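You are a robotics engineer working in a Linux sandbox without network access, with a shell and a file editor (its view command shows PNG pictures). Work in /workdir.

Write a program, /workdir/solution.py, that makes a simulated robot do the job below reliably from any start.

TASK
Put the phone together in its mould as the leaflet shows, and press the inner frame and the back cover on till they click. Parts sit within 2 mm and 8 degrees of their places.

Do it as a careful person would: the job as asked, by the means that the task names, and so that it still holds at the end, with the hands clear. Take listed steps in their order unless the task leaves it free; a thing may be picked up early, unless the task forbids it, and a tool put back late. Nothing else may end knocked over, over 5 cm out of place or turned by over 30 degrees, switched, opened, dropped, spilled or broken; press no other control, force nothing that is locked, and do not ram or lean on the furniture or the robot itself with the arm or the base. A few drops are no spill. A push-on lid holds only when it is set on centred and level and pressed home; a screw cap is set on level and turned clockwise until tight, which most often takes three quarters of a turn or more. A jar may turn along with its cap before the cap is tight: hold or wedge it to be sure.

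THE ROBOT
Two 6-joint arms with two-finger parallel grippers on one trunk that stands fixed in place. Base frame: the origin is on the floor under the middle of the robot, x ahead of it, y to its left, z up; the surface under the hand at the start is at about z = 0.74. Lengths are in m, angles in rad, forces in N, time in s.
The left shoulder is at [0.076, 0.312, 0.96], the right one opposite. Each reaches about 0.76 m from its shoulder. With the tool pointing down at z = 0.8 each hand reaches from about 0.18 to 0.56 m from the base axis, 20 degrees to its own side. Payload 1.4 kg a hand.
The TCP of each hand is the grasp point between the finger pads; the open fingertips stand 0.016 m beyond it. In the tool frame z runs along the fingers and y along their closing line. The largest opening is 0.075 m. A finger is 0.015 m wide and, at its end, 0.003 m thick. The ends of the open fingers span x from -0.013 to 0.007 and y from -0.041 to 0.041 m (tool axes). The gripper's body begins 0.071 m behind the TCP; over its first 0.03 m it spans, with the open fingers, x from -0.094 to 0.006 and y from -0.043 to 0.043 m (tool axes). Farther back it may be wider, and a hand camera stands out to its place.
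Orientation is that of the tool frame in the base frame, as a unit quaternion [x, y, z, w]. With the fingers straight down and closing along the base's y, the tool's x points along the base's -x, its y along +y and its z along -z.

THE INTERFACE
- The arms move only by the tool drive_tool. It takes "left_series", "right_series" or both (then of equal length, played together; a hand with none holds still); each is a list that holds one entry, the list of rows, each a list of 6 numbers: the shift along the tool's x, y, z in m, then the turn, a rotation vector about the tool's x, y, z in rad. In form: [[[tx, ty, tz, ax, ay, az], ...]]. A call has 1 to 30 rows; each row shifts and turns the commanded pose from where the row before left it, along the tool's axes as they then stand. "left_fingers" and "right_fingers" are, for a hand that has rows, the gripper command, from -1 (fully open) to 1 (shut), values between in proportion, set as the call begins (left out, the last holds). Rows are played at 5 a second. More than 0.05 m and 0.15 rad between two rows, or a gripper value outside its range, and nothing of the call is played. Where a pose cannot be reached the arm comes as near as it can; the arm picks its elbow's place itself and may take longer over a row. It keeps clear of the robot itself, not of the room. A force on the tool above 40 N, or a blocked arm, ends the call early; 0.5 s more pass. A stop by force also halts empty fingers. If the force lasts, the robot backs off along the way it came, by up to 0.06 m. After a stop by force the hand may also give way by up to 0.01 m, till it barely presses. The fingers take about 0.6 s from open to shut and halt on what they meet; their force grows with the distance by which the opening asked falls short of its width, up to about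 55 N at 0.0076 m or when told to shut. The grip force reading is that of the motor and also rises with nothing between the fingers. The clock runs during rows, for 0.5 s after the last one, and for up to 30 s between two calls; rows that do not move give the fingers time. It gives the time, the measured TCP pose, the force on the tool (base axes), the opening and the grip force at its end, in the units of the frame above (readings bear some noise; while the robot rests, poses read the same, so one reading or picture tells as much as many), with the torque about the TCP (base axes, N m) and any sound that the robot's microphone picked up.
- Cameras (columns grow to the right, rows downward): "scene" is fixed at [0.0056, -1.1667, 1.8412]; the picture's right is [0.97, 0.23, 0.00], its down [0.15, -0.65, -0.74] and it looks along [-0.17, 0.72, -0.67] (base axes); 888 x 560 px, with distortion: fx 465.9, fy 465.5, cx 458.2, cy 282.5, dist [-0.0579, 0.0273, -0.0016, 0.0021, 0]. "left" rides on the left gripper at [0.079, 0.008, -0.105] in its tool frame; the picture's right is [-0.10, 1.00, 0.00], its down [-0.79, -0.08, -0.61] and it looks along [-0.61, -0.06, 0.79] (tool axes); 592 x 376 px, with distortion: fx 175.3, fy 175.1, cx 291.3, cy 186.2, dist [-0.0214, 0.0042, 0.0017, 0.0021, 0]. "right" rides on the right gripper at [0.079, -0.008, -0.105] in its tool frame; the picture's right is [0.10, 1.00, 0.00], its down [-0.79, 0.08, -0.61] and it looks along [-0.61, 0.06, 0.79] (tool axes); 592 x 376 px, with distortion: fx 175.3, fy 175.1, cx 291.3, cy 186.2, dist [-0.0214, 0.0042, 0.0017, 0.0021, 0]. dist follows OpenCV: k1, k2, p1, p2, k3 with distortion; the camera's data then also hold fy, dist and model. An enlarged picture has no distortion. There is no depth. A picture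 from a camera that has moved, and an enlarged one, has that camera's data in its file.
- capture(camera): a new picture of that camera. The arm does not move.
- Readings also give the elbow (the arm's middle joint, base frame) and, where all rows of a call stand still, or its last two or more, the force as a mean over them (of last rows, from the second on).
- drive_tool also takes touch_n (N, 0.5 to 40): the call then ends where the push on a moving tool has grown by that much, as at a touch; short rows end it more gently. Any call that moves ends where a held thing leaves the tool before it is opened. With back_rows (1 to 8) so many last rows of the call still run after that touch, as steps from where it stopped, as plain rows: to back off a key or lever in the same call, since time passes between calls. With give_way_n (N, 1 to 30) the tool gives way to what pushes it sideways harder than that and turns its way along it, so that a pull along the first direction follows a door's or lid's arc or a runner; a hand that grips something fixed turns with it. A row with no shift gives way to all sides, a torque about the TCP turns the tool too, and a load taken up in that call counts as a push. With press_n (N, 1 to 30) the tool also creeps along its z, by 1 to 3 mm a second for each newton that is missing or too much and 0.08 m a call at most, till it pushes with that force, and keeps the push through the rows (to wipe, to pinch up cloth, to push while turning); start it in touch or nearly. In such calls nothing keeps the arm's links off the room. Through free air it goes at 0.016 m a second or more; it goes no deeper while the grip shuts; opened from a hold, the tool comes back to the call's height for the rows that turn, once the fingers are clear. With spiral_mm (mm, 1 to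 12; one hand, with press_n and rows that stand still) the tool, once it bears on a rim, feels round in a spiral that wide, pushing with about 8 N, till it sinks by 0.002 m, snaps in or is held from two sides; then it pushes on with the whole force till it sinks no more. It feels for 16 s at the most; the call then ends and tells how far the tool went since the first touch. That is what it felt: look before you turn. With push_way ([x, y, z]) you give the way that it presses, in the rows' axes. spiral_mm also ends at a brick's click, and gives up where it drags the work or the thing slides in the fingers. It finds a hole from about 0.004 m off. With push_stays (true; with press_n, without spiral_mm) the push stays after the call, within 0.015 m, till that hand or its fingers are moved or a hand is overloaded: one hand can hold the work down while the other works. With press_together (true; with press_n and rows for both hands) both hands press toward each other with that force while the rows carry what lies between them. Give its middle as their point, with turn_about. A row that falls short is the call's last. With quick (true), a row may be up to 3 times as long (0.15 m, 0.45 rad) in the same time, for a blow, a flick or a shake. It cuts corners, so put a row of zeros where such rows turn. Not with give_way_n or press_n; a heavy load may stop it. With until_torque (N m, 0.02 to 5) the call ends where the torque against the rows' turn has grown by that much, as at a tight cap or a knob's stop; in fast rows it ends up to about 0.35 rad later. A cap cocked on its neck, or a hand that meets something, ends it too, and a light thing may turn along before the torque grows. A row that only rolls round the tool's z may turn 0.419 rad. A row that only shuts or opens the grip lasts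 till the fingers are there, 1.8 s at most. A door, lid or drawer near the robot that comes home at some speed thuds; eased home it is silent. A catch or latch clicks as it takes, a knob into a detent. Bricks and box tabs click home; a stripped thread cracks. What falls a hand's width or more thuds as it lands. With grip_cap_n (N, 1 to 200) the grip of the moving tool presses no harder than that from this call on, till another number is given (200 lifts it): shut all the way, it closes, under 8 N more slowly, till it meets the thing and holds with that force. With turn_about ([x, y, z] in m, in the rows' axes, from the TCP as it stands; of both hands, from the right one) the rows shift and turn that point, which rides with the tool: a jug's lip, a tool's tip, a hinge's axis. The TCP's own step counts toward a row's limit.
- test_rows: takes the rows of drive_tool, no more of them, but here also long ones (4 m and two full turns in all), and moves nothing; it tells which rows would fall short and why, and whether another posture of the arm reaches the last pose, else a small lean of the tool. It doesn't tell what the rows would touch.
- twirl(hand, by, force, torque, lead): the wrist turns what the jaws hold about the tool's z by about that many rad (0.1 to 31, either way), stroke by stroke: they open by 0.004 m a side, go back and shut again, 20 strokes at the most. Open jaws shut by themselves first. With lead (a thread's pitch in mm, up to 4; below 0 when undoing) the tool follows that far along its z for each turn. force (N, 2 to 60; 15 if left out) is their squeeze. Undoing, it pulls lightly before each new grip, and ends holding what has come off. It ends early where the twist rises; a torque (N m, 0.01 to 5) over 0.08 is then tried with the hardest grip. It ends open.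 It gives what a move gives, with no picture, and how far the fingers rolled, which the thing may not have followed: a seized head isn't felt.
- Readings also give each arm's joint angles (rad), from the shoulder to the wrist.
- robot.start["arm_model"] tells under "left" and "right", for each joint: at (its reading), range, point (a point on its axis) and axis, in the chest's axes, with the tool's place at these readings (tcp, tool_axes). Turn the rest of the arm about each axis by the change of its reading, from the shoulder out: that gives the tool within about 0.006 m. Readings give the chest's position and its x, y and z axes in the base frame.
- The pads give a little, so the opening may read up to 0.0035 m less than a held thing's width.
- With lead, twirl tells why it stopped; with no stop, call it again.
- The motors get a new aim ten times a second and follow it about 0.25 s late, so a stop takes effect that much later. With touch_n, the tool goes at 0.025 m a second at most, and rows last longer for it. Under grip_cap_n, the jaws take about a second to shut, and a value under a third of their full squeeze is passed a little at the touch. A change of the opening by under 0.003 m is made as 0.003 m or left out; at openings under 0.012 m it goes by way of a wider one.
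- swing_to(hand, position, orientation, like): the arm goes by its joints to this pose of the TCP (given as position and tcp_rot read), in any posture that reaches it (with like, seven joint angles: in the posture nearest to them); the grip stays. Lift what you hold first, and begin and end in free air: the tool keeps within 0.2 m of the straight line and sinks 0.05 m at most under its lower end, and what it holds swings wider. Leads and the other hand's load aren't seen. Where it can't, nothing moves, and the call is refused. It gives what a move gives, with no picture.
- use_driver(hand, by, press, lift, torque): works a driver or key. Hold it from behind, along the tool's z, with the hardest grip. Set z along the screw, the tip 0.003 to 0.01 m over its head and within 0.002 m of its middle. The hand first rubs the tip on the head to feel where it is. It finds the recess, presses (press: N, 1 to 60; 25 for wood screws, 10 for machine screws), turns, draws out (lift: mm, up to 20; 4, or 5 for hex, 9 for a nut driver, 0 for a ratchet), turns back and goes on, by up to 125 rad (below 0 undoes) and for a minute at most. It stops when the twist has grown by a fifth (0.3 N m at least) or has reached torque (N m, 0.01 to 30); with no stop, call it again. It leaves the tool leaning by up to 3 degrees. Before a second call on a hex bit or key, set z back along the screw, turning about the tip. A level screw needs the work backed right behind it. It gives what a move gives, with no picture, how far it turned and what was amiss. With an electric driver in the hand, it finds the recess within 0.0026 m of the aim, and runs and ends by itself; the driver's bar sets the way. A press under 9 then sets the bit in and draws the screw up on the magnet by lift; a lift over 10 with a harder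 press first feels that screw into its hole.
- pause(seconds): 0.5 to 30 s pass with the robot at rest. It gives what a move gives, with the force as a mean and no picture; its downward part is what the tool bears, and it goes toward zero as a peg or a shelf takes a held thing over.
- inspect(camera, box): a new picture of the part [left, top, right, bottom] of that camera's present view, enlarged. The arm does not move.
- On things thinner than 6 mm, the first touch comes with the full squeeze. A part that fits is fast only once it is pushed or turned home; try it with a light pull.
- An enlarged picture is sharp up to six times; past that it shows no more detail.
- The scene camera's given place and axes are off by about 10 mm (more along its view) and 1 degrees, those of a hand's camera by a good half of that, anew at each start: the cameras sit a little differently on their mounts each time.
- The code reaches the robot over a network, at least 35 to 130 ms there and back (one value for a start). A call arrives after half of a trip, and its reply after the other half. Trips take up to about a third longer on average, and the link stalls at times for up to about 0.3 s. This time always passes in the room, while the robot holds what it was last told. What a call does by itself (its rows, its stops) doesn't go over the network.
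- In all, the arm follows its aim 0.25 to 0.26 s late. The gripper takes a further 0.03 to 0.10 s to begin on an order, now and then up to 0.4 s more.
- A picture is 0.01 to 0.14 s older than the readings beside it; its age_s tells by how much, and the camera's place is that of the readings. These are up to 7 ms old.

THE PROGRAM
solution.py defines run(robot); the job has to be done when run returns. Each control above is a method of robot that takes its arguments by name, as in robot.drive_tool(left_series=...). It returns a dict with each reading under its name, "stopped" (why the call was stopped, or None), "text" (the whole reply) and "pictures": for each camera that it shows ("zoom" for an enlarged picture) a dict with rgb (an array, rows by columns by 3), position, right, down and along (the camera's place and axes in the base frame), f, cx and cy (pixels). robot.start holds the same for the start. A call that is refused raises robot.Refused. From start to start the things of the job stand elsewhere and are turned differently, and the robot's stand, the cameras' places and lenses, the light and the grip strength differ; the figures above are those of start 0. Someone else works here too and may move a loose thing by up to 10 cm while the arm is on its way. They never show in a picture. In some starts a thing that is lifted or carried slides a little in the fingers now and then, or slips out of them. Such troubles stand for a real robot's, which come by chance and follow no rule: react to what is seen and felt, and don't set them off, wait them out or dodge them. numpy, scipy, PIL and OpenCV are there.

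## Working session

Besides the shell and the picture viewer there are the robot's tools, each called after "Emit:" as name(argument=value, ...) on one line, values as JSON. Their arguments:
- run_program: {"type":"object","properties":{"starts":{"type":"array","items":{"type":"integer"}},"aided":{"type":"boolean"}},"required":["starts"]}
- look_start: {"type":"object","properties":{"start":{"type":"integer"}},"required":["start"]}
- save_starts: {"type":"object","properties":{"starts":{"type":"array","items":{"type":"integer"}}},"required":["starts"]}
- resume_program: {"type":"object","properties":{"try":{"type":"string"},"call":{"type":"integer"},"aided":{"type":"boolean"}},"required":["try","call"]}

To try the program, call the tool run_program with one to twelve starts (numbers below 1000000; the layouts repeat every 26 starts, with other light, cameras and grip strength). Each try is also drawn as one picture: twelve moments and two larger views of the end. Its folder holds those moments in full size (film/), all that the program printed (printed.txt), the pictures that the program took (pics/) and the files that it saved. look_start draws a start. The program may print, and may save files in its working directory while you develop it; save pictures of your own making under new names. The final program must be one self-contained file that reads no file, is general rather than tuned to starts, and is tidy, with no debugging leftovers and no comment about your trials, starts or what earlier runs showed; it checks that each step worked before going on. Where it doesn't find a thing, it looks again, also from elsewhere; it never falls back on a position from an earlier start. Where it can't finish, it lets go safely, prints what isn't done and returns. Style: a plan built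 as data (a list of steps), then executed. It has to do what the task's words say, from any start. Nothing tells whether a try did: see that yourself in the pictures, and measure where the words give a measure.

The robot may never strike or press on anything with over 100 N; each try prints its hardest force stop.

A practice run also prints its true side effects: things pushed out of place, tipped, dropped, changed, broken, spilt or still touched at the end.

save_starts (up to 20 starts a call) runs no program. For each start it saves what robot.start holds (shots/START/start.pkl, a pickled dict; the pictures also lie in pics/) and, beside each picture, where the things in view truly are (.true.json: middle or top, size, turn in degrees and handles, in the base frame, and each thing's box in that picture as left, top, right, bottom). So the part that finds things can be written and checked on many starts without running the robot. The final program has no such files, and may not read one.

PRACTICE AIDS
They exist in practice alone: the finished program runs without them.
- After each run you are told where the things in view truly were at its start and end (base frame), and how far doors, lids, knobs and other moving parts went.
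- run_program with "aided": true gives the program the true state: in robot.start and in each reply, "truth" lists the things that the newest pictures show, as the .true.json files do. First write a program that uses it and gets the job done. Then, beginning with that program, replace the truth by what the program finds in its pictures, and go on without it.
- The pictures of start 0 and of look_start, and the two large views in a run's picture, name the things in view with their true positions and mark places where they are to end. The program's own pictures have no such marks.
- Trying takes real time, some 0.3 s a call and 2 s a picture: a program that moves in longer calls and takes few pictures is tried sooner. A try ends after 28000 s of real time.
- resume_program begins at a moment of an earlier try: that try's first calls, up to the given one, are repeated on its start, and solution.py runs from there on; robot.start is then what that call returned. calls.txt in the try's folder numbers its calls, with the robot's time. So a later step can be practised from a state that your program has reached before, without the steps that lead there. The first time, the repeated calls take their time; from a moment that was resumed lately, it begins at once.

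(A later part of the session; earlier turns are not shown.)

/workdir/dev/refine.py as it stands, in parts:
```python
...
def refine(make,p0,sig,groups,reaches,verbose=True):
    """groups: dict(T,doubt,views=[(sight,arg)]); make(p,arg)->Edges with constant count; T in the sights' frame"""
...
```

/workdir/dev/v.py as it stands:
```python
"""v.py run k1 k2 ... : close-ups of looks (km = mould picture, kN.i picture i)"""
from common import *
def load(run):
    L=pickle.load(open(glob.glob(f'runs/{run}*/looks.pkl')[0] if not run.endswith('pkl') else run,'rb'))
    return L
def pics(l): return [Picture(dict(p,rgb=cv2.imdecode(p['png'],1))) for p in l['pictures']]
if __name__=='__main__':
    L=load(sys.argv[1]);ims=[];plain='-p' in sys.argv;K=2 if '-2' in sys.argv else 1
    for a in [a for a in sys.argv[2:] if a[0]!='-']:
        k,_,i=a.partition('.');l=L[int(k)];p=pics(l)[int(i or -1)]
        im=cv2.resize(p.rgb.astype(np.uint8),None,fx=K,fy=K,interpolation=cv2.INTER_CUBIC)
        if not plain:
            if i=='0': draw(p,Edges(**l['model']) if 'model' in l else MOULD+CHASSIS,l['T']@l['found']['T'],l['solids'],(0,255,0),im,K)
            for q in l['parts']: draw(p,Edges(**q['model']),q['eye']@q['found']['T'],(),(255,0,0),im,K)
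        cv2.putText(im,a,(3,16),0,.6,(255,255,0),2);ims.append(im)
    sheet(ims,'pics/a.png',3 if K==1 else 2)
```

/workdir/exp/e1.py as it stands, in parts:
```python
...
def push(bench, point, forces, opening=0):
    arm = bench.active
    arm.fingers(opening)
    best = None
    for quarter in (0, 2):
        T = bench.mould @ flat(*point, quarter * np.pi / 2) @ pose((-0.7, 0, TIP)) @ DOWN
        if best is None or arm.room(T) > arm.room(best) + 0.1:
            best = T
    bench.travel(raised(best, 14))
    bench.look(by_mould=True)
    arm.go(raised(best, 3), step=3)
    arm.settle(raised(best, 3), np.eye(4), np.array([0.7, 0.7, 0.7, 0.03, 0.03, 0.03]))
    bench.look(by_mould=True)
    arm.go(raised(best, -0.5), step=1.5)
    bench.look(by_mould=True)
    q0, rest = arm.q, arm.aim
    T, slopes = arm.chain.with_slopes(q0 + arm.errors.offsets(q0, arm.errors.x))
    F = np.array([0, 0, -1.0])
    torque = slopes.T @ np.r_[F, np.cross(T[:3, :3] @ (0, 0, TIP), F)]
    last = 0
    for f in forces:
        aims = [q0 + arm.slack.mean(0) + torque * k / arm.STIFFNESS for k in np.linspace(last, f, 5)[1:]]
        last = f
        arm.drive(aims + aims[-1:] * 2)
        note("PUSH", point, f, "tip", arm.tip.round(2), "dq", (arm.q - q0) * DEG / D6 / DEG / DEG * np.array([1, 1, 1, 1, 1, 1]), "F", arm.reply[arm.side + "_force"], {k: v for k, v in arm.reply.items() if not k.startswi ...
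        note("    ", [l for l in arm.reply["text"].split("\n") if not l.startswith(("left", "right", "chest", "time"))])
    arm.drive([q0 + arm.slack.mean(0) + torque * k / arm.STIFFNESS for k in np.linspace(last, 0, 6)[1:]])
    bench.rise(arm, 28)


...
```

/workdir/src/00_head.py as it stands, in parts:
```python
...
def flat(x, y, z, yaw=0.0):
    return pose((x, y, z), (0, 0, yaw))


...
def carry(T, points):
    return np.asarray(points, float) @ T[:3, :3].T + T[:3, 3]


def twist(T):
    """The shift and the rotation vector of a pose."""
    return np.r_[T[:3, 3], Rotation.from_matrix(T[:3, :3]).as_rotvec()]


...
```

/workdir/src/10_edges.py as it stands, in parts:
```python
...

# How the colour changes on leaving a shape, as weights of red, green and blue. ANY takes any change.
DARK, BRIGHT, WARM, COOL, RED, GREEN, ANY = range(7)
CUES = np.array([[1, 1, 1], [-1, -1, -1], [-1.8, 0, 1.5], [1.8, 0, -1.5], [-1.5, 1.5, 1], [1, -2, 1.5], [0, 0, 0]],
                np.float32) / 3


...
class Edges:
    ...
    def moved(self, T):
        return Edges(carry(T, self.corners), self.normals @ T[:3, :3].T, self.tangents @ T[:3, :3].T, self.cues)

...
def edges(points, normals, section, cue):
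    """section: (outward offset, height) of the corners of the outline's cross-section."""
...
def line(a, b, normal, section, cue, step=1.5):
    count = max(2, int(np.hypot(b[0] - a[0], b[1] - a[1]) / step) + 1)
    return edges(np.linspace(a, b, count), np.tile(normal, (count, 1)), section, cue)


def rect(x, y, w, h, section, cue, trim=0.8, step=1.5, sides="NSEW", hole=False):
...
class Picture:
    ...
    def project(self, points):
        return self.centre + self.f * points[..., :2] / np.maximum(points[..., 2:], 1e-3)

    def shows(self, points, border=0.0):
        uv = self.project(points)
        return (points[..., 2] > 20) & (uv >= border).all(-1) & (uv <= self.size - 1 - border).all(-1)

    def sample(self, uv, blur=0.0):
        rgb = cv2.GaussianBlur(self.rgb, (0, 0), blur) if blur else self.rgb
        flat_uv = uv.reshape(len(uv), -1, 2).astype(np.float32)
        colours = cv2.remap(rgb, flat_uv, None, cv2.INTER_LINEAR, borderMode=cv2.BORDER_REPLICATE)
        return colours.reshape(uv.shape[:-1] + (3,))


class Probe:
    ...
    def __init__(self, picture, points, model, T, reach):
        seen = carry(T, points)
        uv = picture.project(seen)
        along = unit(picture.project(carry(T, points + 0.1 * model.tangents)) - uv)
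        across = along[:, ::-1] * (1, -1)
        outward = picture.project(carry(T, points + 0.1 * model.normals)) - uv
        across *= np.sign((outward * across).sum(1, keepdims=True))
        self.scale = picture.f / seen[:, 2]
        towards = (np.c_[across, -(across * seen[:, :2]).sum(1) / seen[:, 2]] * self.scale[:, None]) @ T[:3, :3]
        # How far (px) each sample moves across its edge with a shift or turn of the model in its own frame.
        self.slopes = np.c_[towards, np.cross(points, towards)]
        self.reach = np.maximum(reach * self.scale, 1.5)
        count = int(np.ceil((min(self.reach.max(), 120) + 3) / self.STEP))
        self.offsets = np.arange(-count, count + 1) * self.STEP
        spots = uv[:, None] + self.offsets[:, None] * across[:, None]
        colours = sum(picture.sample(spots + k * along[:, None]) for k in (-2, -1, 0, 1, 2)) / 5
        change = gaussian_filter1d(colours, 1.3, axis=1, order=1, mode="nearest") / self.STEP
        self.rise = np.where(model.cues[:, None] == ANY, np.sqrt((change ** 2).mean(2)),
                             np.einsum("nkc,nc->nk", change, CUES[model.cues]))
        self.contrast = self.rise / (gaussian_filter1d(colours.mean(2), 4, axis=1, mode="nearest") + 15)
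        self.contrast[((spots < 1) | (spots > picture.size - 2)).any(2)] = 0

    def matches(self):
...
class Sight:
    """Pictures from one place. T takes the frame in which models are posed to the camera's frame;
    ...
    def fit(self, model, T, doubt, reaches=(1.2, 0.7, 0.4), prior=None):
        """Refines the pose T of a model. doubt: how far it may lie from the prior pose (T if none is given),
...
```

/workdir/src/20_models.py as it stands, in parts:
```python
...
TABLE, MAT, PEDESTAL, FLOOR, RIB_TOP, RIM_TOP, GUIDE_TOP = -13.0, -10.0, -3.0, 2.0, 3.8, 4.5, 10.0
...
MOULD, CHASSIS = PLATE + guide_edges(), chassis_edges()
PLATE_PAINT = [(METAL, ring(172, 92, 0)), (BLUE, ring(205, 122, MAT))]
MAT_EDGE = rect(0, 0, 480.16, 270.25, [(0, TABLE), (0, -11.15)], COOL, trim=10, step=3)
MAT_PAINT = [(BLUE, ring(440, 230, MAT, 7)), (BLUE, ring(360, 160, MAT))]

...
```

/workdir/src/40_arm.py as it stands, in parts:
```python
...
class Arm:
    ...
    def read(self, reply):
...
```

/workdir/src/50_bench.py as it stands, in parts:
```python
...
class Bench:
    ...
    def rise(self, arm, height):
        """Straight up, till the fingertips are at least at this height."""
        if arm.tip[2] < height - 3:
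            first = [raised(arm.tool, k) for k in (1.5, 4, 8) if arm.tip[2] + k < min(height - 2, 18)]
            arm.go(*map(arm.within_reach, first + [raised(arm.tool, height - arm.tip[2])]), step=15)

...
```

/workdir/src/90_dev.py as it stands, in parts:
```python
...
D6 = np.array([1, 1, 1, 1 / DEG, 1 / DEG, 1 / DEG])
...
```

```bash
cd /workdir && cat runs/019_start8/log.txt | grep -v '^     ()' | cut -c1-260 | sed 's/dq \[[^]]*\]//'
```

```text
  look0 lM t=142 c116 0.89 168 tip [ 51.12 -20.35  22.24] surprise [1.45 0.24 0.37] sd [0.9 0.8 1. ]
  look1 lM t=162 c132 0.87 160 tip [ 54.89 -15.36  19.06] surprise [0.31 1.25 1.02] sd [0.6 0.5 0.6]
  look2 lM t=165 c134 0.85 154 tip [ 52.   -18.96  12.59] surprise [ 0.16 -0.96 -0.24] sd [0.6 0.5 0.6]
PUSH (50 0 8.50) 8 tip [ 51.18 -20.12   7.77]  F (-1.80 1.90 5.00) {'stopped': None, 'time_s': 167.1}
PUSH (50 0 8.50) 16 tip [ 51.27 -20.38   5.28]  F (-5.70 5.60 12.00) {'stopped': None, 'time_s': 168.9}
PUSH (50 0 8.50) 24 tip [ 51.49 -20.89   3.57]  F (-1.00 0.50 19.60) {'stopped': None, 'time_s': 170.8}
PUSH (50 0 8.50) 32 tip [ 51.25 -22.37   1.4 ]  F (-5.40 3.80 26.70) {'stopped': None, 'time_s': 172.7}
  look3 lM t=178 c143 0.95 177 tip [ 52.   -18.61  28.32] surprise [ 0.52 -0.27 -0.48] sd [0.7 0.6 0.6]
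  SEEN inner frame 0.79 202 [0.01 -0.26 0.39 -0.50 -0.10 -0.08]
  look4 lM t=184 c147 0.96 194 tip [-59.   -17.34  28.45] surprise [0.97 2.35 2.55] sd [1.8 1.9 2.1]
  look5 lM t=195 c156 0.96 187 tip [-58.03 -20.39  12.18] surprise [ 0.43 -0.7   0.06] sd [0.6 0.6 0.7]
  look6 lM t=197 c158 0.96 185 tip [-58.91 -20.93   9.58] surprise [0.04 0.14 0.03] sd [0.5 0.5 0.5]
PUSH (-58 0 8.50) 8 tip [-57.86 -21.52   7.75]  F (0.60 -0.90 6.30) {'stopped': None, 'time_s': 198.8}
PUSH (-58 0 8.50) 16 tip [-57.53 -22.32   6.05]  F (-1.70 2.30 14.70) {'stopped': None, 'time_s': 200.7}
PUSH (-58 0 8.50) 24 tip [-57.85 -22.7    4.56]  F (-1.40 0.30 22.00) {'stopped': None, 'time_s': 202.6}
PUSH (-58 0 8.50) 32 tip [-58.63 -24.23   2.17]  F (-2.00 2.00 28.80) {'stopped': None, 'time_s': 204.4}
  look7 lM t=210 c167 0.91 238 tip [-59.7  -21.55  25.22] surprise [ 0.24 -0.46 -0.42] sd [0.6 0.6 0.7]
  SEEN inner frame 0.74 215 [-0.09 -0.21 0.49 0.03 -0.26 -0.00]
  look8 lM t=215 c171 0.94 216 tip [ -2.16 -20.56  22.79] surprise [-1.38  0.36 -0.86] sd [1.2 1.2 1.3]
  look9 lM t=223 c178 0.94 212 tip [ -1.74 -19.9   11.6 ] surprise [-0.13 -0.11  0.01] sd [0.6 0.6 0.6]
  look10 lM t=225 c180 0.95 213 tip [ -0.59 -19.12   9.64] surprise [0.73 0.83 0.26] sd [0.5 0.5 0.5]
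PUSH (0 0 8.50) 8 tip [  0.1  -19.59   7.9 ]  F (-4.60 6.20 6.70) {'stopped': None, 'time_s': 227.0}
PUSH (0 0 8.50) 16 tip [  0.54 -20.25   6.1 ]  F (-2.60 3.40 14.40) {'stopped': None, 'time_s': 228.8}
PUSH (0 0 8.50) 24 tip [  0.73 -20.91   4.51]  F (1.50 -0.50 21.40) {'stopped': None, 'time_s': 230.7}
PUSH (0 0 8.50) 32 tip [ -0.3  -22.41   1.03]  F (1.50 -1.10 28.20) {'stopped': None, 'time_s': 232.5, 'heard': 'snap'}
     (heard: snap)
  look11 lM t=238 c189 0.94 236 tip [ -0.87 -19.62  25.03] surprise [-0.32 -0.24 -0.24] sd [0.7 0.6 0.7]
  SEEN inner frame 0.78 233 [-0.18 -0.23 -0.58 -0.62 -0.31 -0.09]
STATE  189
PICK back cover right [0.70 -0.00 -1.20 0.00 0.00 180.00] 0.00 3.00
  look12 r  t=253 c196 0.94 228 tip [151.08  86.36  16.48] surprise [3.52 0.49 1.48] sd [1.4 2.  2.1]
  part 1.00 256 [147.99 84.47 -1.58 0.69 -0.06 -0.02]
  look13 r  t=255 c199 0.94 197 tip [148.04  84.18   2.93] surprise [-2.04 -0.48 -0.66] sd [0.6 0.8 0.7]
  part 1.00 255 [148.04 84.64 -2.40 0.70 0.02 0.01]
  look14 r  t=264 c208 0.93 184 tip [149.31  84.38  -3.66] surprise [ 0.53 -0.51  0.19] sd [0.5 0.7 0.6]
  part 1.00 255 [148.01 84.44 -2.07 0.78 0.04 -0.00]
  closing at [-0.60 0.08 -0.39 0.32 -0.63 -0.22]
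  look15 r  t=267 c211 0.93 171 tip [149.39  83.83  -3.69] surprise [ 0.53 -0.22 -0.08] sd [0.4 0.5 0.5]
  gripped 66.70 1.00 239 [-0.12 -0.46 0.15 -0.51 -0.03 0.03] tips in part [1.49 -0.15 -1.77 0.83 -0.23 179.79]
  look16 r  t=270 c214 0.94 216 tip [150.56  80.85  20.82] surprise [-0.69 -0.77 -0.29] sd [0.6 0.9 0.8]
  held 66.70 0.97 232 moved [0.01 -0.01 0.01 0.04 0.02 -0.00] to seat [149.24 101.04 14.09 -0.39 -0.16 -0.06]
  look17 rM t=276 c219 0.99 165 tip [  5.28 -17.52  21.9 ] surprise [ 2.98  0.44 -2.07] sd [1.6 1.3 1.1]
  held 66.70 0.99 238 moved [-0.02 -0.04 -0.00 0.01 -0.02 0.02] to seat [3.90 2.76 15.17 -0.04 -0.16 -0.05]
  look18 rM t=278 c222 0.97 191 tip [  2.38 -18.91  13.18] surprise [ 1.44  0.31 -0.42] sd [0.6 0.6 0.6]
  held 66.70 0.98 236 moved [-0.02 -0.03 -0.00 0.00 -0.01 0.02] to seat [1.01 1.36 6.46 0.13 0.10 -0.17]
  settled True 7.60 2.70
  look19 rM t=288 c231 0.96 191 tip [  0.56 -19.75   8.91] surprise [-0.67  0.45 -0.06] sd [0.5 0.5 0.6]
  held 66.70 0.95 229 moved [0.02 -0.04 0.00 0.03 0.00 0.02] to seat [-0.80 0.55 2.19 -0.58 0.26 -0.15]
  settled True 15.40 2.70
  look20 rM t=304 c245 0.96 189 tip [  1.28 -19.76   9.76] surprise [0.07 0.28 0.41] sd [0.5 0.4 0.4]
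  held 66.70 0.96 230 moved [0.01 -0.03 0.00 0.03 -0.00 0.01] to seat [-0.09 0.53 3.03 -0.50 0.05 0.09]
  settled False 18.00 2.70
  look21 rM t=322 c261 0.95 188 tip [  1.73 -19.92   9.72] surprise [ 0.13 -0.6  -0.31] sd [0.5 0.5 0.5]
  held 66.70 0.97 232 moved [-0.03 -0.02 0.00 0.02 -0.01 -0.00] to seat [0.36 0.36 3.00 -0.22 0.13 0.06]
  RELEASE back cover [0.36 0.36 3.00 -0.22 0.13 0.06]
  look22 rM t=323 c264 0.96 228 tip [  1.65 -19.86   9.69] surprise [-0.36  0.23 -0.01] sd [0.5 0.4 0.5]
  RESULT 0.94 221 [-0.68 -0.18 0.28 0.13 0.10 0.11]
  look23 rM t=329 c269 0.97 174 tip [-59.6  -20.29  29.08] surprise [ 0.79 -1.48 -1.48] sd [1.4 1.3 1.4]
  RESULT 0.94 126 [-0.35 -0.21 -0.07 0.02 0.30 0.07]
STATE  269
  look24 rM t=335 c273 0.96 237 tip [ -0.87 -18.44  29.07] surprise [-1.08  0.59  1.56] sd [1.4 1.4 1.5]
  look25 rM t=340 c277 0.96 226 tip [  1.67 -18.96  13.42] surprise [ 0.56  1.18 -0.04] sd [0.6 0.6 0.7]
  look26 rM t=341 c279 0.96 225 tip [  0.01 -20.27  10.75] surprise [-0.   -0.73 -0.46] sd [0.6 0.5 0.5]
PUSH (0 0 10.00) 8 tip [ -0.13 -21.03   9.04]  F (-1.00 -1.60 6.70) {'stopped': None, 'time_s': 343.4}
PUSH (0 0 10.00) 16 tip [ -0.05 -21.74   8.03]  F (-0.80 -1.00 14.60) {'stopped': None, 'time_s': 345.2}
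PUSH (0 0 10.00) 24 tip [  0.48 -22.09   6.41]  F (-2.10 -2.20 21.90) {'stopped': None, 'time_s': 347.1, 'heard': 'snap'}
     (heard: snap)
PUSH (0 0 10.00) 32 tip [  2.7  -24.44   2.71]  F (-1.80 -1.10 29.20) {'stopped': None, 'time_s': 348.9}
  look27 rM t=354 c288 0.96 240 tip [  0.44 -20.09  27.61] surprise [-0.36  0.3   0.37] sd [0.7 0.6 0.7]
  SEEN back cover 1.00 235 [-0.28 -0.08 -0.85 0.42 -0.15 0.15]
  look28 rM t=359 c292 0.86 180 tip [ 58.51 -28.58  24.73] surprise [1.   1.   0.83] sd [1.2 1.3 1.4]
  look29 rM t=363 c295 0.86 177 tip [ 53.87 -30.74  12.62] surprise [-1.29 -0.6  -0.09] sd [0.7 0.7 0.7]
  look30 rM t=365 c297 0.87 174 tip [ 57.19 -28.69  10.17] surprise [ 1.45  0.54 -0.2 ] sd [0.6 0.5 0.5]
PUSH (55 -10 10.00) 8 tip [ 56.99 -29.05   8.06]  F (1.20 0.60 6.20) {'stopped': None, 'time_s': 366.8}
PUSH (55 -10 10.00) 16 tip [ 56.83 -30.14   7.43]  F (-0.60 -0.30 14.60) {'stopped': None, 'time_s': 368.7}
PUSH (55 -10 10.00) 24 tip [ 56.68 -30.86   6.62]  F (2.40 2.70 22.10) {'stopped': None, 'time_s': 370.5}
PUSH (55 -10 10.00) 32 tip [ 58.56 -33.2    4.23]  F (0.70 0.70 29.50) {'stopped': None, 'time_s': 372.4}
  look31 rM t=378 c306 0.86 210 tip [ 55.15 -27.98  28.03] surprise [-0.92 -0.36  0.29] sd [0.6 0.7 0.7]
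  SEEN back cover 0.94 216 [-0.30 -0.07 -1.10 0.12 0.13 0.11]
  look32 rM t=384 c310 0.98 173 tip [-56.63 -21.93  21.25] surprise [ 0.29 -1.91 -1.82] sd [1.7 1.5 1.8]
  look33 rM t=387 c313 0.98 169 tip [-57.17 -18.42  12.98] surprise [ 0.25  1.4  -0.21] sd [0.6 0.5 0.6]
  look34 rM t=389 c315 0.98 167 tip [-58.58 -21.05  10.28] surprise [ 0.21 -1.   -0.21] sd [0.6 0.5 0.6]
PUSH (-58 0 10.00) 8 tip [-58.04 -22.28   7.96]  F (-4.00 -5.20 6.10) {'stopped': None, 'time_s': 390.6}
PUSH (-58 0 10.00) 16 tip [-58.06 -23.13   6.94]  F (2.70 1.80 15.30) {'stopped': None, 'time_s': 392.5}
PUSH (-58 0 10.00) 24 tip [-57.27 -23.28   5.6 ]  F (-1.80 -1.80 22.00) {'stopped': None, 'time_s': 394.3}
PUSH (-58 0 10.00) 32 tip [-55.66 -25.36   2.67]  F (1.30 0.80 28.50) {'stopped': None, 'time_s': 396.2}
  look35 rM t=401 c324 0.97 169 tip [-56.02 -23.93  25.43] surprise [-0.25 -0.07 -0.08] sd [0.7 0.6 0.6]
  SEEN back cover 0.92 134 [-0.06 -0.08 -1.17 0.07 0.19 0.07]
```

```bash
cd /workdir && cat > dev/t1.py <<'EOF'
from v import *
L=load('015_start8');L2=load('015_start5')
rows=[]
def strip(l,x0,x1,y0,y1,sc,z=MAT):
    S=Sight(pics(l),l['T']@l['found']['T'],l['solids'])
    X,Y=np.meshgrid(np.arange(x0,x1,1/sc),np.arange(y1,y0,-1/sc))
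    P=carry(S.T,np.dstack([X,Y,X*0+z]));v=np.zeros(X.shape+(3,),np.float32)
    for p in sorted(S.pictures,key=lambda p:p.f):
        i=p.shows(P,1);v[i]=p.sample(p.project(P))[i]
    return v
for l,x0 in ((L[2],40),(L[0],-100),(L[1],-250),(L[44],40),(L[79],-250),(L2[2],40)):
    rows.append(strip(l,x0,x0+210,-142,-115,8))
cv2.imwrite('pics/a.png',np.vstack(rows)[...,::-1])
EOF
python3 dev/t1.py
```

```text
[ WARN:0@1.141] global loadsave.cpp:1063 imwrite_ Unsupported depth image for selected encoder is fallbacked to CV_8U.
```

View /workdir/pics/a.png

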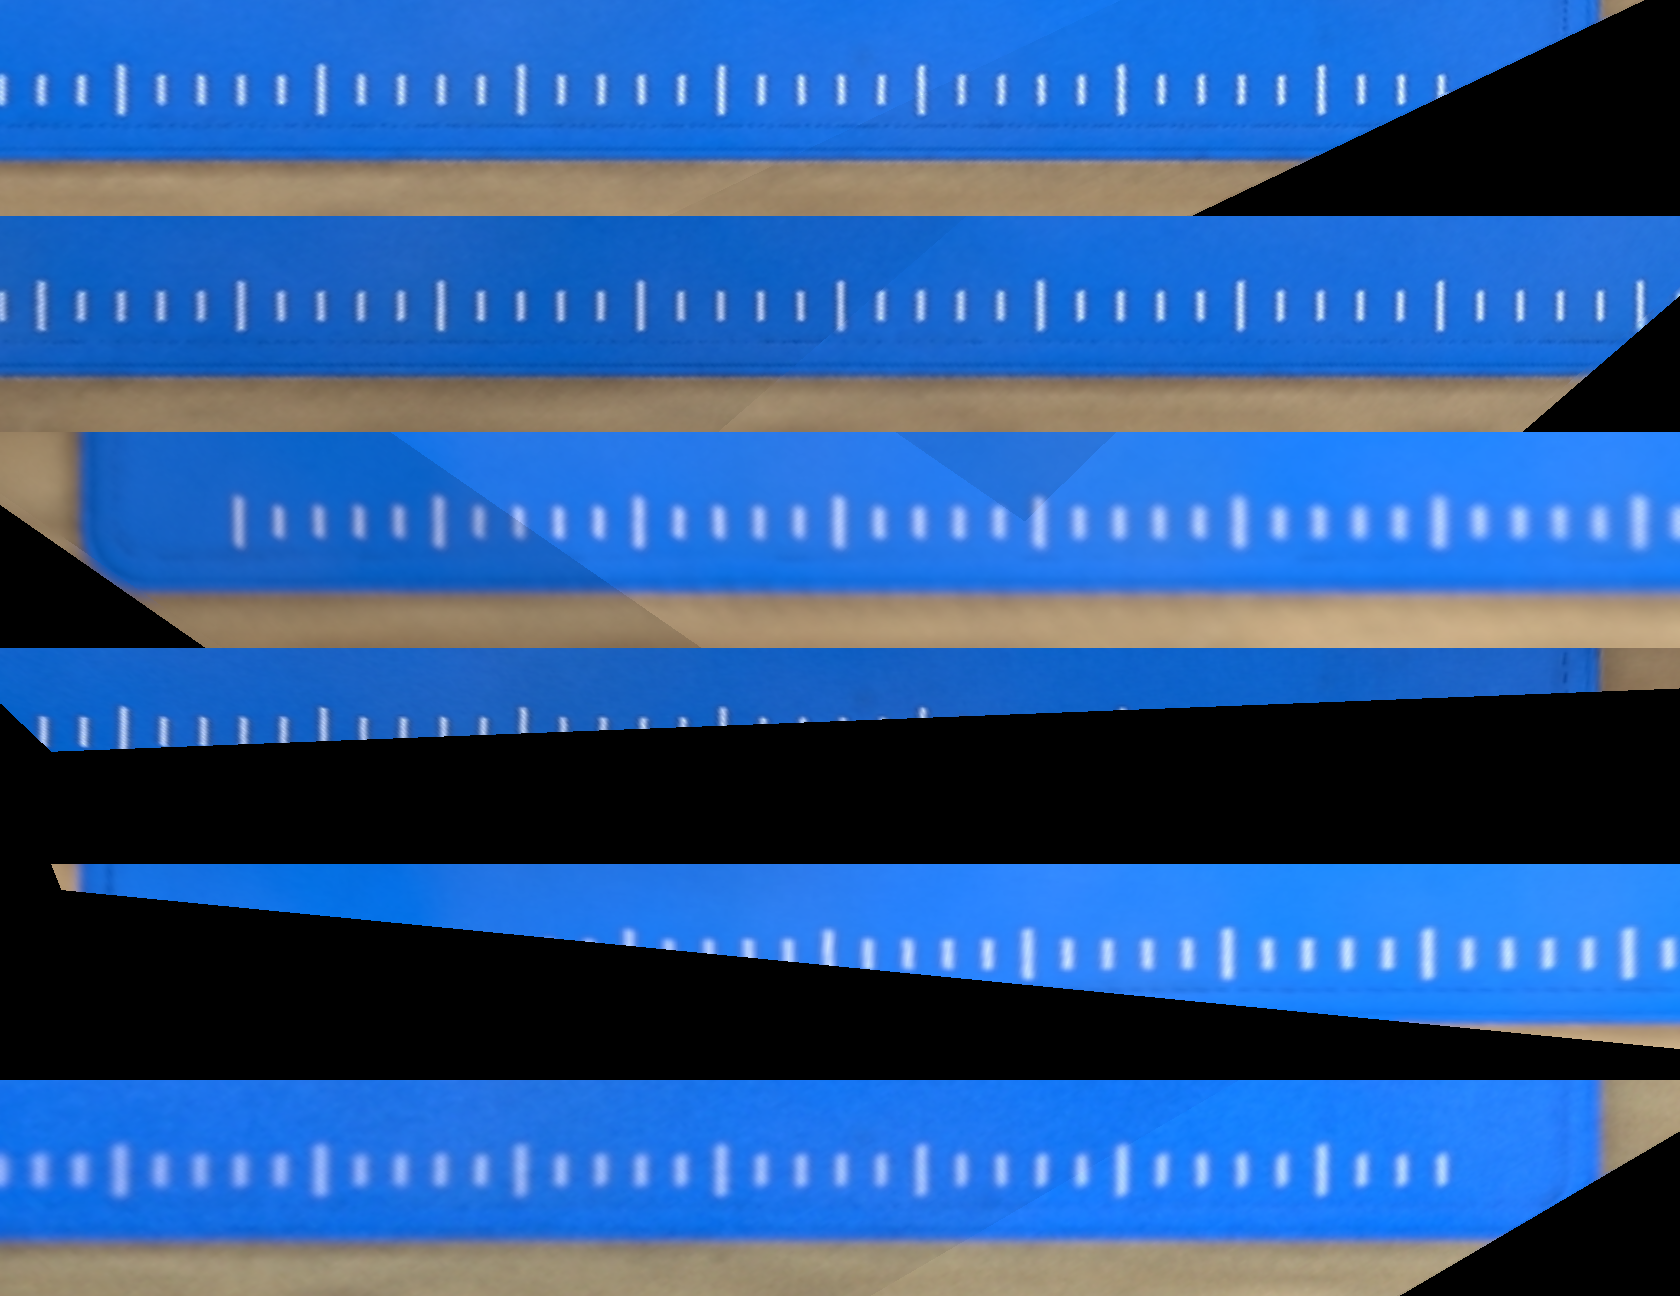

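```bash
cd /workdir && grep -B1 -E 'PICK|gripped' runs/015_start8/log.txt | grep -E 'PICK|look|gripped' | cut -c1-170 | sed -n '8,30p'; grep -B3 -A3 -E 'gripped' runs/015_start5/log.txt | tail -16 | cut -c1-170; python3 dev/v.py 015_start8 60 61 62 71 72 73 81 82 83
```

```text
  look34 r  t=236 1.00 243 tip [141.96 -14.99  -1.45] surprise [-0.3   0.04  0.01] sd [0.4 0.5 0.4]
  gripped 13.90 0.59 33 [-1.98 0.66 0.00 -0.08 0.25 -0.71] tips in part [3.65 0.13 1.56 0.85 0.67 -179.16]
PICK small camera right [-0.00 -0.70 1.80 0.00 0.00 90.00] 0.00 2.70
  look48 r  t=339 1.00 79 tip [199.91 -14.39  -0.94] surprise [-0.18 -0.   -0.02] sd [0.4 1.1 0.8]
  gripped 9.90 0.98 52 [-0.60 1.39 -0.00 -0.35 -0.31 1.31] tips in part [0.30 -1.19 2.05 0.80 -0.14 89.06]
PICK earpiece right [0.70 -0.00 1.80 0.00 0.00 180.00] 0.00 2.70
  look61 r  t=429 1.00 132 tip [ 206.81 -100.03   -1.24] surprise [-0.01 -0.19 -0.29] sd [0.4 0.5 0.6]
  gripped 13.90 0.71 59 [-0.59 0.34 -0.00 -0.13 -0.52 -1.26] tips in part [1.50 0.05 1.75 -0.95 0.59 -179.80]
PICK selfie camera right [-0.00 -0.70 1.80 0.00 0.00 90.00] 0.00 2.70
  look72 r  t=492 1.00 140 tip [204.64 -61.6   -0.87] surprise [-0.35  0.12  0.07] sd [0.4 0.5 0.5]
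  gripped 7.00 0.58 29 [-0.95 1.89 0.00 -0.08 -0.14 0.84] tips in part [0.52 -3.34 2.12 0.29 -0.20 88.70]
PICK motor left [-0.00 -0.70 1.80 0.00 0.00 90.00] 0.00 3.00
  look82 l  t=539 1.00 119 tip [-141.6   -17.61   -0.87] surprise [0.41 0.6  0.22] sd [0.5 0.5 0.5]
  gripped 8.40 0.85 39 [-0.12 1.93 -0.00 -0.69 0.08 -0.00] tips in part [0.08 -3.30 2.10 1.00 -0.37 90.18]
PICK loudspeaker left [-0.70 0.00 1.80 0.00 0.00 0.00] 0.00 7.10
  look93 l  t=578 1.00 140 tip [-201.27  -76.23   -0.69] surprise [0.31 0.31 0.17] sd [0.4 0.5 0.5]
  gripped 17.70 0.85 78 [0.37 -0.15 -0.02 0.26 0.24 -0.87] tips in part [-0.87 -0.05 2.32 0.32 0.42 -0.50]
PICK battery left [1.37 0.00 1.80 0.00 0.00 0.00] 15.00 4.50
  look109 l  t=723 0.97 177 tip [ 2.71 90.25  0.86] surprise [0.67 1.   1.22] sd [0.7 0.5 0.4]
  gripped 54.80 1.00 201 [0.74 1.25 -0.04 -0.22 -0.20 0.13] tips in part [0.69 0.03 3.25 0.59 0.15 0.44]
PICK inner frame left [-0.70 0.00 0.50 0.00 0.00 0.00] 0.00 2.70
  look122 l  t=806 0.96 192 tip [-148.61   85.84   -1.89] surprise [ 0.43 -0.18  0.09] sd [0.4 0.5 0.5]
  gripped 66.70 0.68 192 [0.15 0.46 -0.07 -0.04 0.49 -0.20] tips in part [-0.72 0.01 1.17 0.19 -0.80 0.13]
--
  part 0.51 51 [206.43 -101.13 -3.03 -0.00 -0.02 -3.78]
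  closing at [0.85 0.34 -0.38 0.19 -0.13 -0.20]
  look54 r  t=338 1.00 125 tip [ 206.34 -101.42   -1.48] surprise [0.15 0.23 0.1 ] sd [0.4 0.5 0.5]
  gripped 13.80 0.64 54 [-0.92 -0.11 0.00 0.28 0.04 2.03] tips in part [0.84 -0.20 1.52 0.17 0.76 177.78]
  look55 r  t=341 1.00 200 tip [ 205.19 -100.09   29.68] surprise [-0.5   0.27  1.11] sd [0.7 1.  1.1]
  held 13.80 0.58 49 moved [0.01 -0.05 0.00 0.00 0.01 0.20] to seat [137.11 -58.75 26.17 0.47 0.44 -1.71]
  look56 rM t=345 0.89 423 tip [ 67.85 -40.93  19.7 ] surprise [-0.21 -0.2  -0.1 ] sd [1.6 1.7 1.8]
--
  part 0.80 64 [205.16 -60.72 -3.02 -0.00 0.00 2.80]
  closing at [-0.38 0.98 -0.04 0.06 -0.04 -0.12]
  look64 r  t=373 1.00 153 tip [204.08 -61.79  -1.14] surprise [-0.01 -0.28  0.01] sd [0.4 0.5 0.5]
  gripped 6.50 0.62 30 [-1.03 0.36 -0.00 -0.16 -0.01 -0.02] tips in part [-0.11 -1.37 1.85 0.27 -0.15 89.91]
  look65 r  t=376 1.00 193 tip [203.82 -61.38  27.42] surprise [0.   0.26 0.23] sd [0.5 1.  0.9]
  held 6.50 0.62 29 moved [-0.03 -0.08 -0.00 -0.00 0.00 -0.05] to seat [136.63 -36.40 23.57 0.11 0.11 2.76]
Traceback (most recent call last):
```

View /workdir/pics/a.png

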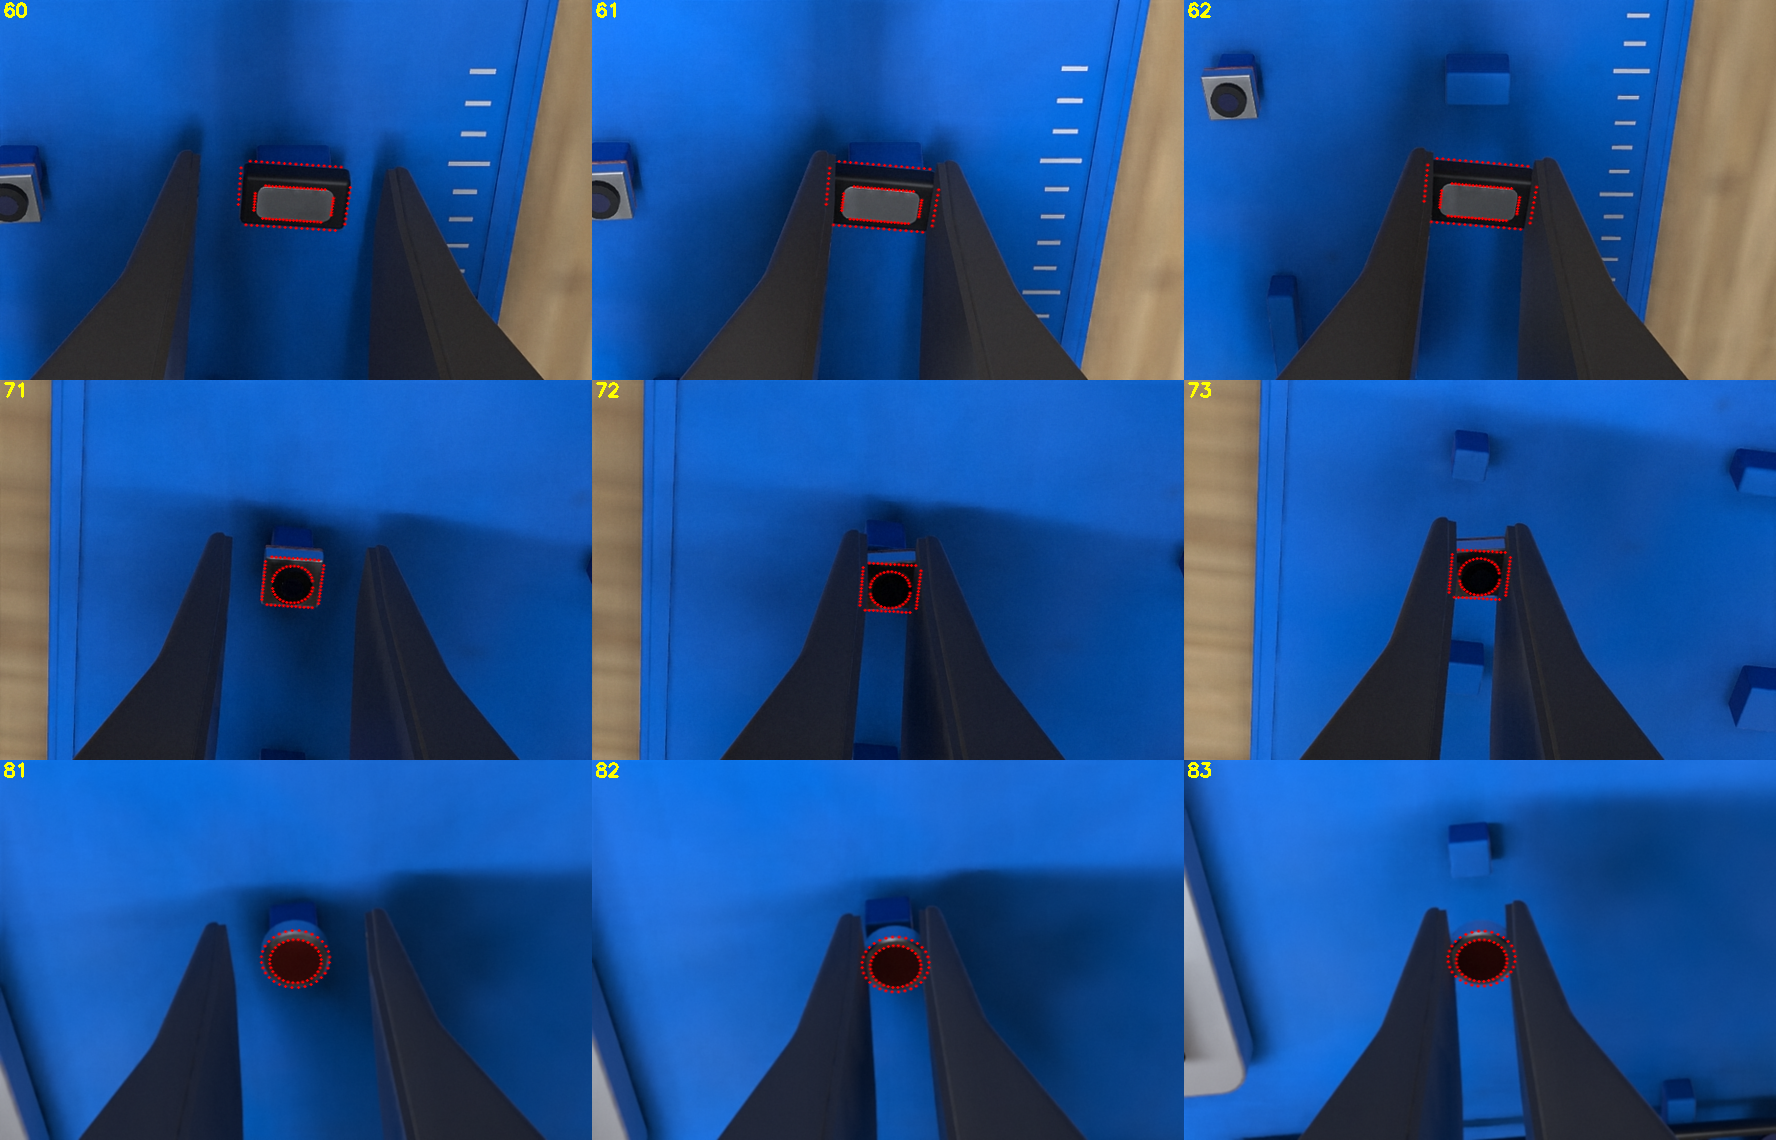

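```bash
cd /workdir && python3 - <<'EOF'
p='src/10_edges.py';s=open(p).read()
s=s.replace('''# How the colour changes on leaving a shape, as weights of red, green and blue. ANY takes any change.
DARK, BRIGHT, WARM, COOL, RED, GREEN, ANY = range(7)
CUES = np.array([[1, 1, 1], [-1, -1, -1], [-1.8, 0, 1.5], [1.8, 0, -1.5], [-1.5, 1.5, 1], [1, -2, 1.5], [0, 0, 0]],
                np.float32) / 3''','''# How the colour changes on leaving a shape, as weights of red, green and blue.
# ANY takes any change, and STROKE is the middle of a thin white line.
DARK, BRIGHT, WARM, COOL, RED, GREEN, ANY, STROKE = range(8)
CUES = np.array([[1, 1, 1], [-1, -1, -1], [-1.8, 0, 1.5], [1.8, 0, -1.5], [-1.5, 1.5, 1], [1, -2, 1.5], [0, 0, 0],
                 [3, 2, 0]], np.float32) / 3''')
s=s.replace('''                             np.einsum("nkc,nc->nk", change, CUES[model.cues]))
''','''                             np.einsum("nkc,nc->nk", change, CUES[model.cues]))
        strokes = model.cues == STROKE
        self.rise[strokes] = -gaussian_filter1d(self.rise[strokes], 1.3, axis=1, order=1, mode="nearest") / self.STEP
''')
open(p,'w').write(s)
EOF
cat > dev/m3.py <<'EOF'
from v import *
from refine import refine
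def make(p,arg):
    mat=rect(0,0,p['w'],p['h'],[(p['d0'],p['z0']),(0,p['z1'])],COOL,trim=10,step=4)
    xs=(np.arange(89)-44)*p['pitch']+p['x0']
    ruler=edges(np.c_[xs,0*xs+p['ry']],np.tile((1.,0),(89,1)),[(0,p['rz'])],STROKE)
    return mat+ruler+(MOULD+arg[1]).moved(flat(p['mx'+arg[0]],p['my'+arg[0]],0,p['ma'+arg[0]]/100))
groups=[]
p0=dict(w=480.16,h=270.25,d0=0,z0=-13,z1=-11.15,pitch=5,x0=0,ry=-126,rz=-10)
for tag,run,ks in (('a','015_start8',range(0,8)),('b','015_start5',range(0,8)),('c','018_start8',range(0,11)),('d','017_start8',range(0,6))):
    L=load(run);p0.update({'mx'+tag:0,'my'+tag:-20,'ma'+tag:0})
    for k in ks:
        l=L[k]
        if l['by_mould']: continue
        S=Sight(pics(l),l['T']@l['found']['T'],l['solids'])
        T=S.fit(MAT_EDGE+MOULD.moved(flat(0,-20,0)),np.eye(4),[5,5,5,.02,.02,.02],(2,1.5,1,.7)).T
        groups.append(dict(T=T,doubt=np.array([5,5,5,.02,.02,.02]),views=[(S,(tag,CHASSIS))],tag=(tag,k)))
p=refine(make,p0,dict(pitch=.02,ry=.01,**{'ma'+t:.5 for t in 'abcd'}),groups,(1,.8,.6,.5,.5))
for g in groups: print(g['tag'],twist(g['T'])*D6)
EOF
python3 dev/m3.py
```

```text
w=479.70(2) h=269.60(2) d0=0.12(0) z0=-11.17(0) z1=-10.71(0) pitch=5.00(0) x0=-0.02(1) ry=-126.00(1) rz=-10.12(1) mxa=-0.03(1) mya=-19.94(1) maa=0.00(1) mxb=0.01(1) myb=-20.03(1) mab=-0.01(1) mxc=-0.06(1) myc=-19.94(1) mac=-0.01(1) mxd=-0.05(1) myd=-19.96(1) mad=-0.01(1) | med miss mm 0.078 clear 0.96
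('a', 0) [-0.13 -0.24  0.02  0.08 -0.01  0.01]
('a', 1) [-0.05 -0.26  0.16  0.05  0.03 -0.01]
('a', 2) [ 0.05 -0.18  0.05  0.02 -0.06  0.  ]
('a', 3) [ 0.3  -0.35 -0.47 -0.1   0.04 -0.01]
('a', 4) [ 0.18 -0.38 -0.36  0.11 -0.02 -0.  ]
('a', 5) [ 0.26 -0.37 -0.47 -0.11  0.02 -0.02]
('a', 6) [ 0.39 -0.35 -0.53 -0.01  0.04 -0.01]
('a', 7) [ 0.18 -0.35 -0.3   0.07 -0.01 -0.01]
('b', 0) [-0.29 -0.17  0.2   0.   -0.04  0.01]
('b', 1) [-0.07 -0.21  0.02  0.05  0.03 -0.  ]
('b', 2) [ 0.05 -0.21  0.3  -0.02  0.01  0.01]
('b', 3) [ 0.   -0.41 -0.16  0.   -0.05 -0.03]
('b', 4) [ 0.18 -0.43 -0.32  0.01 -0.01 -0.02]
('b', 5) [ 0.02 -0.43 -0.24  0.02 -0.06 -0.03]
('b', 6) [-0.25 -0.47 -0.07 -0.02 -0.12 -0.03]
('b', 7) [ 0.11 -0.41 -0.26 -0.11 -0.02 -0.02]
('c', 0) [-0.07 -0.21  0.12  0.03  0.01  0.01]
('c', 1) [-0.06 -0.23  0.16  0.03  0.02 -0.01]
('c', 2) [ 0.07 -0.2   0.01  0.04 -0.06  0.01]
('c', 3) [ 0.21 -0.17  0.05  0.03 -0.01  0.  ]
('c', 4) [-0.03 -0.68  0.98  0.69  0.04 -0.02]
('c', 5) [-0.04 -0.93  0.85  0.76  0.11 -0.04]
('c', 6) [-0.04 -0.96  1.07  0.76 -0.   -0.03]
('c', 7) [-0.09 -0.8   1.07  0.63 -0.09 -0.05]
('c', 8) [-0.04 -0.73  0.84  0.64  0.03 -0.02]
('c', 9) [-0.06 -0.91  1.06  0.71 -0.03 -0.05]
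('c', 10) [-0.06 -0.62  0.86  0.6   0.02 -0.03]
('d', 0) [-0.2  -0.23  0.07  0.05 -0.02  0.  ]
('d', 1) [-0.06 -0.27  0.13  0.07  0.01 -0.01]
('d', 2) [ 0.11 -0.23 -0.05  0.08 -0.03  0.  ]
('d', 3) [ 0.23 -0.2   0.01  0.07  0.01  0.  ]
('d', 4) [-0.04 -0.87  1.17  0.82  0.04 -0.03]
('d', 5) [ 0.   -1.03  1.11  0.82  0.04 -0.05]
```

```bash
cd /workdir && python3 - <<'EOF'
p='src/20_models.py';s=open(p).read()
s=s.replace('''MAT_EDGE = rect(0, 0, 480.16, 270.25, [(0, TABLE), (0, -11.15)], COOL, trim=10, step=3)
''','''MAT_EDGE = rect(0, 0, 479.8, 269.7, [(0, -11.5), (0, -10.75)], COOL, trim=10, step=3)
RULER = edges(np.c_[np.linspace(-220, 220, 89), np.full(89, -126)], np.tile((1, 0), (89, 1)), [(0, MAT - 0.1)], STROKE)
''')
open(p,'w').write(s)
EOF
grep -B1 RESULT runs/015_start8/log.txt | grep -v '^--' | paste - - | awk '{print $1, $(NF-8),$(NF-7),$(NF-6),$(NF-5),$(NF-4),$(NF-3),$(NF-2),$(NF-1),$NF}' | head -20
```

```text
look14 RESULT 0.81 129 [-0.20 0.11 0.00 0.24 0.19 0.37]
look15 RESULT 0.68 136 [-0.10 -0.28 0.01 0.26 0.20 0.02]
look29 RESULT 0.89 93 [0.57 -0.38 -0.00 -0.02 0.50 0.04]
look30 RESULT 0.91 133 [0.28 -0.35 -0.01 0.07 0.02 0.17]
look42 RESULT 0.87 61 [0.46 0.01 -0.00 0.06 -0.02 -0.05]
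look43 RESULT 0.79 66 [0.25 -0.01 0.00 0.01 -0.03 2.22]
look56 RESULT 0.95 76 [-0.18 0.36 -0.00 -0.08 -0.00 0.37]
look57 RESULT 0.54 43 [-0.21 0.05 -0.00 -0.03 0.00 0.35]
look66 RESULT 0.90 72 [0.16 -0.40 -0.00 -0.08 -0.15 0.51]
look67 RESULT 0.97 97 [0.03 -0.14 -0.00 -0.03 0.09 0.30]
look77 RESULT 0.72 53 [0.48 0.57 0.00 0.04 -0.01 0.12]
look78 RESULT 0.78 62 [0.48 -0.57 0.00 0.02 -0.01 2.76]
look87 RESULT 1.00 64 [-0.08 -0.12 0.00 0.13 -0.01 -0.00]
look88 RESULT 0.62 40 [-0.04 0.13 -0.00 -0.04 0.01 0.00]
look103 RESULT 0.68 71 [0.51 -0.14 0.00 -0.03 -0.21 -0.35]
look104 RESULT 0.89 103 [0.19 0.10 -0.01 0.05 0.14 -0.78]
look116 RESULT 0.86 185 [0.18 -0.27 -0.01 -0.28 0.07 0.13]
look117 RESULT 0.81 174 [-0.63 -0.24 -0.01 -0.56 0.69 0.12]
look127 RESULT 0.76 225 [0.53 0.01 0.52 -0.29 -0.14 0.07]
look128 RESULT 0.66 168 [1.76 0.08 -0.15 -0.27 0.99 -0.03]
```

```bash
cd /workdir && python3 dev/v.py 015_start8 14 15 29 30 42 43 56 57 66 67 77 78 87 88 103 -p
```

```text
(no output)
```

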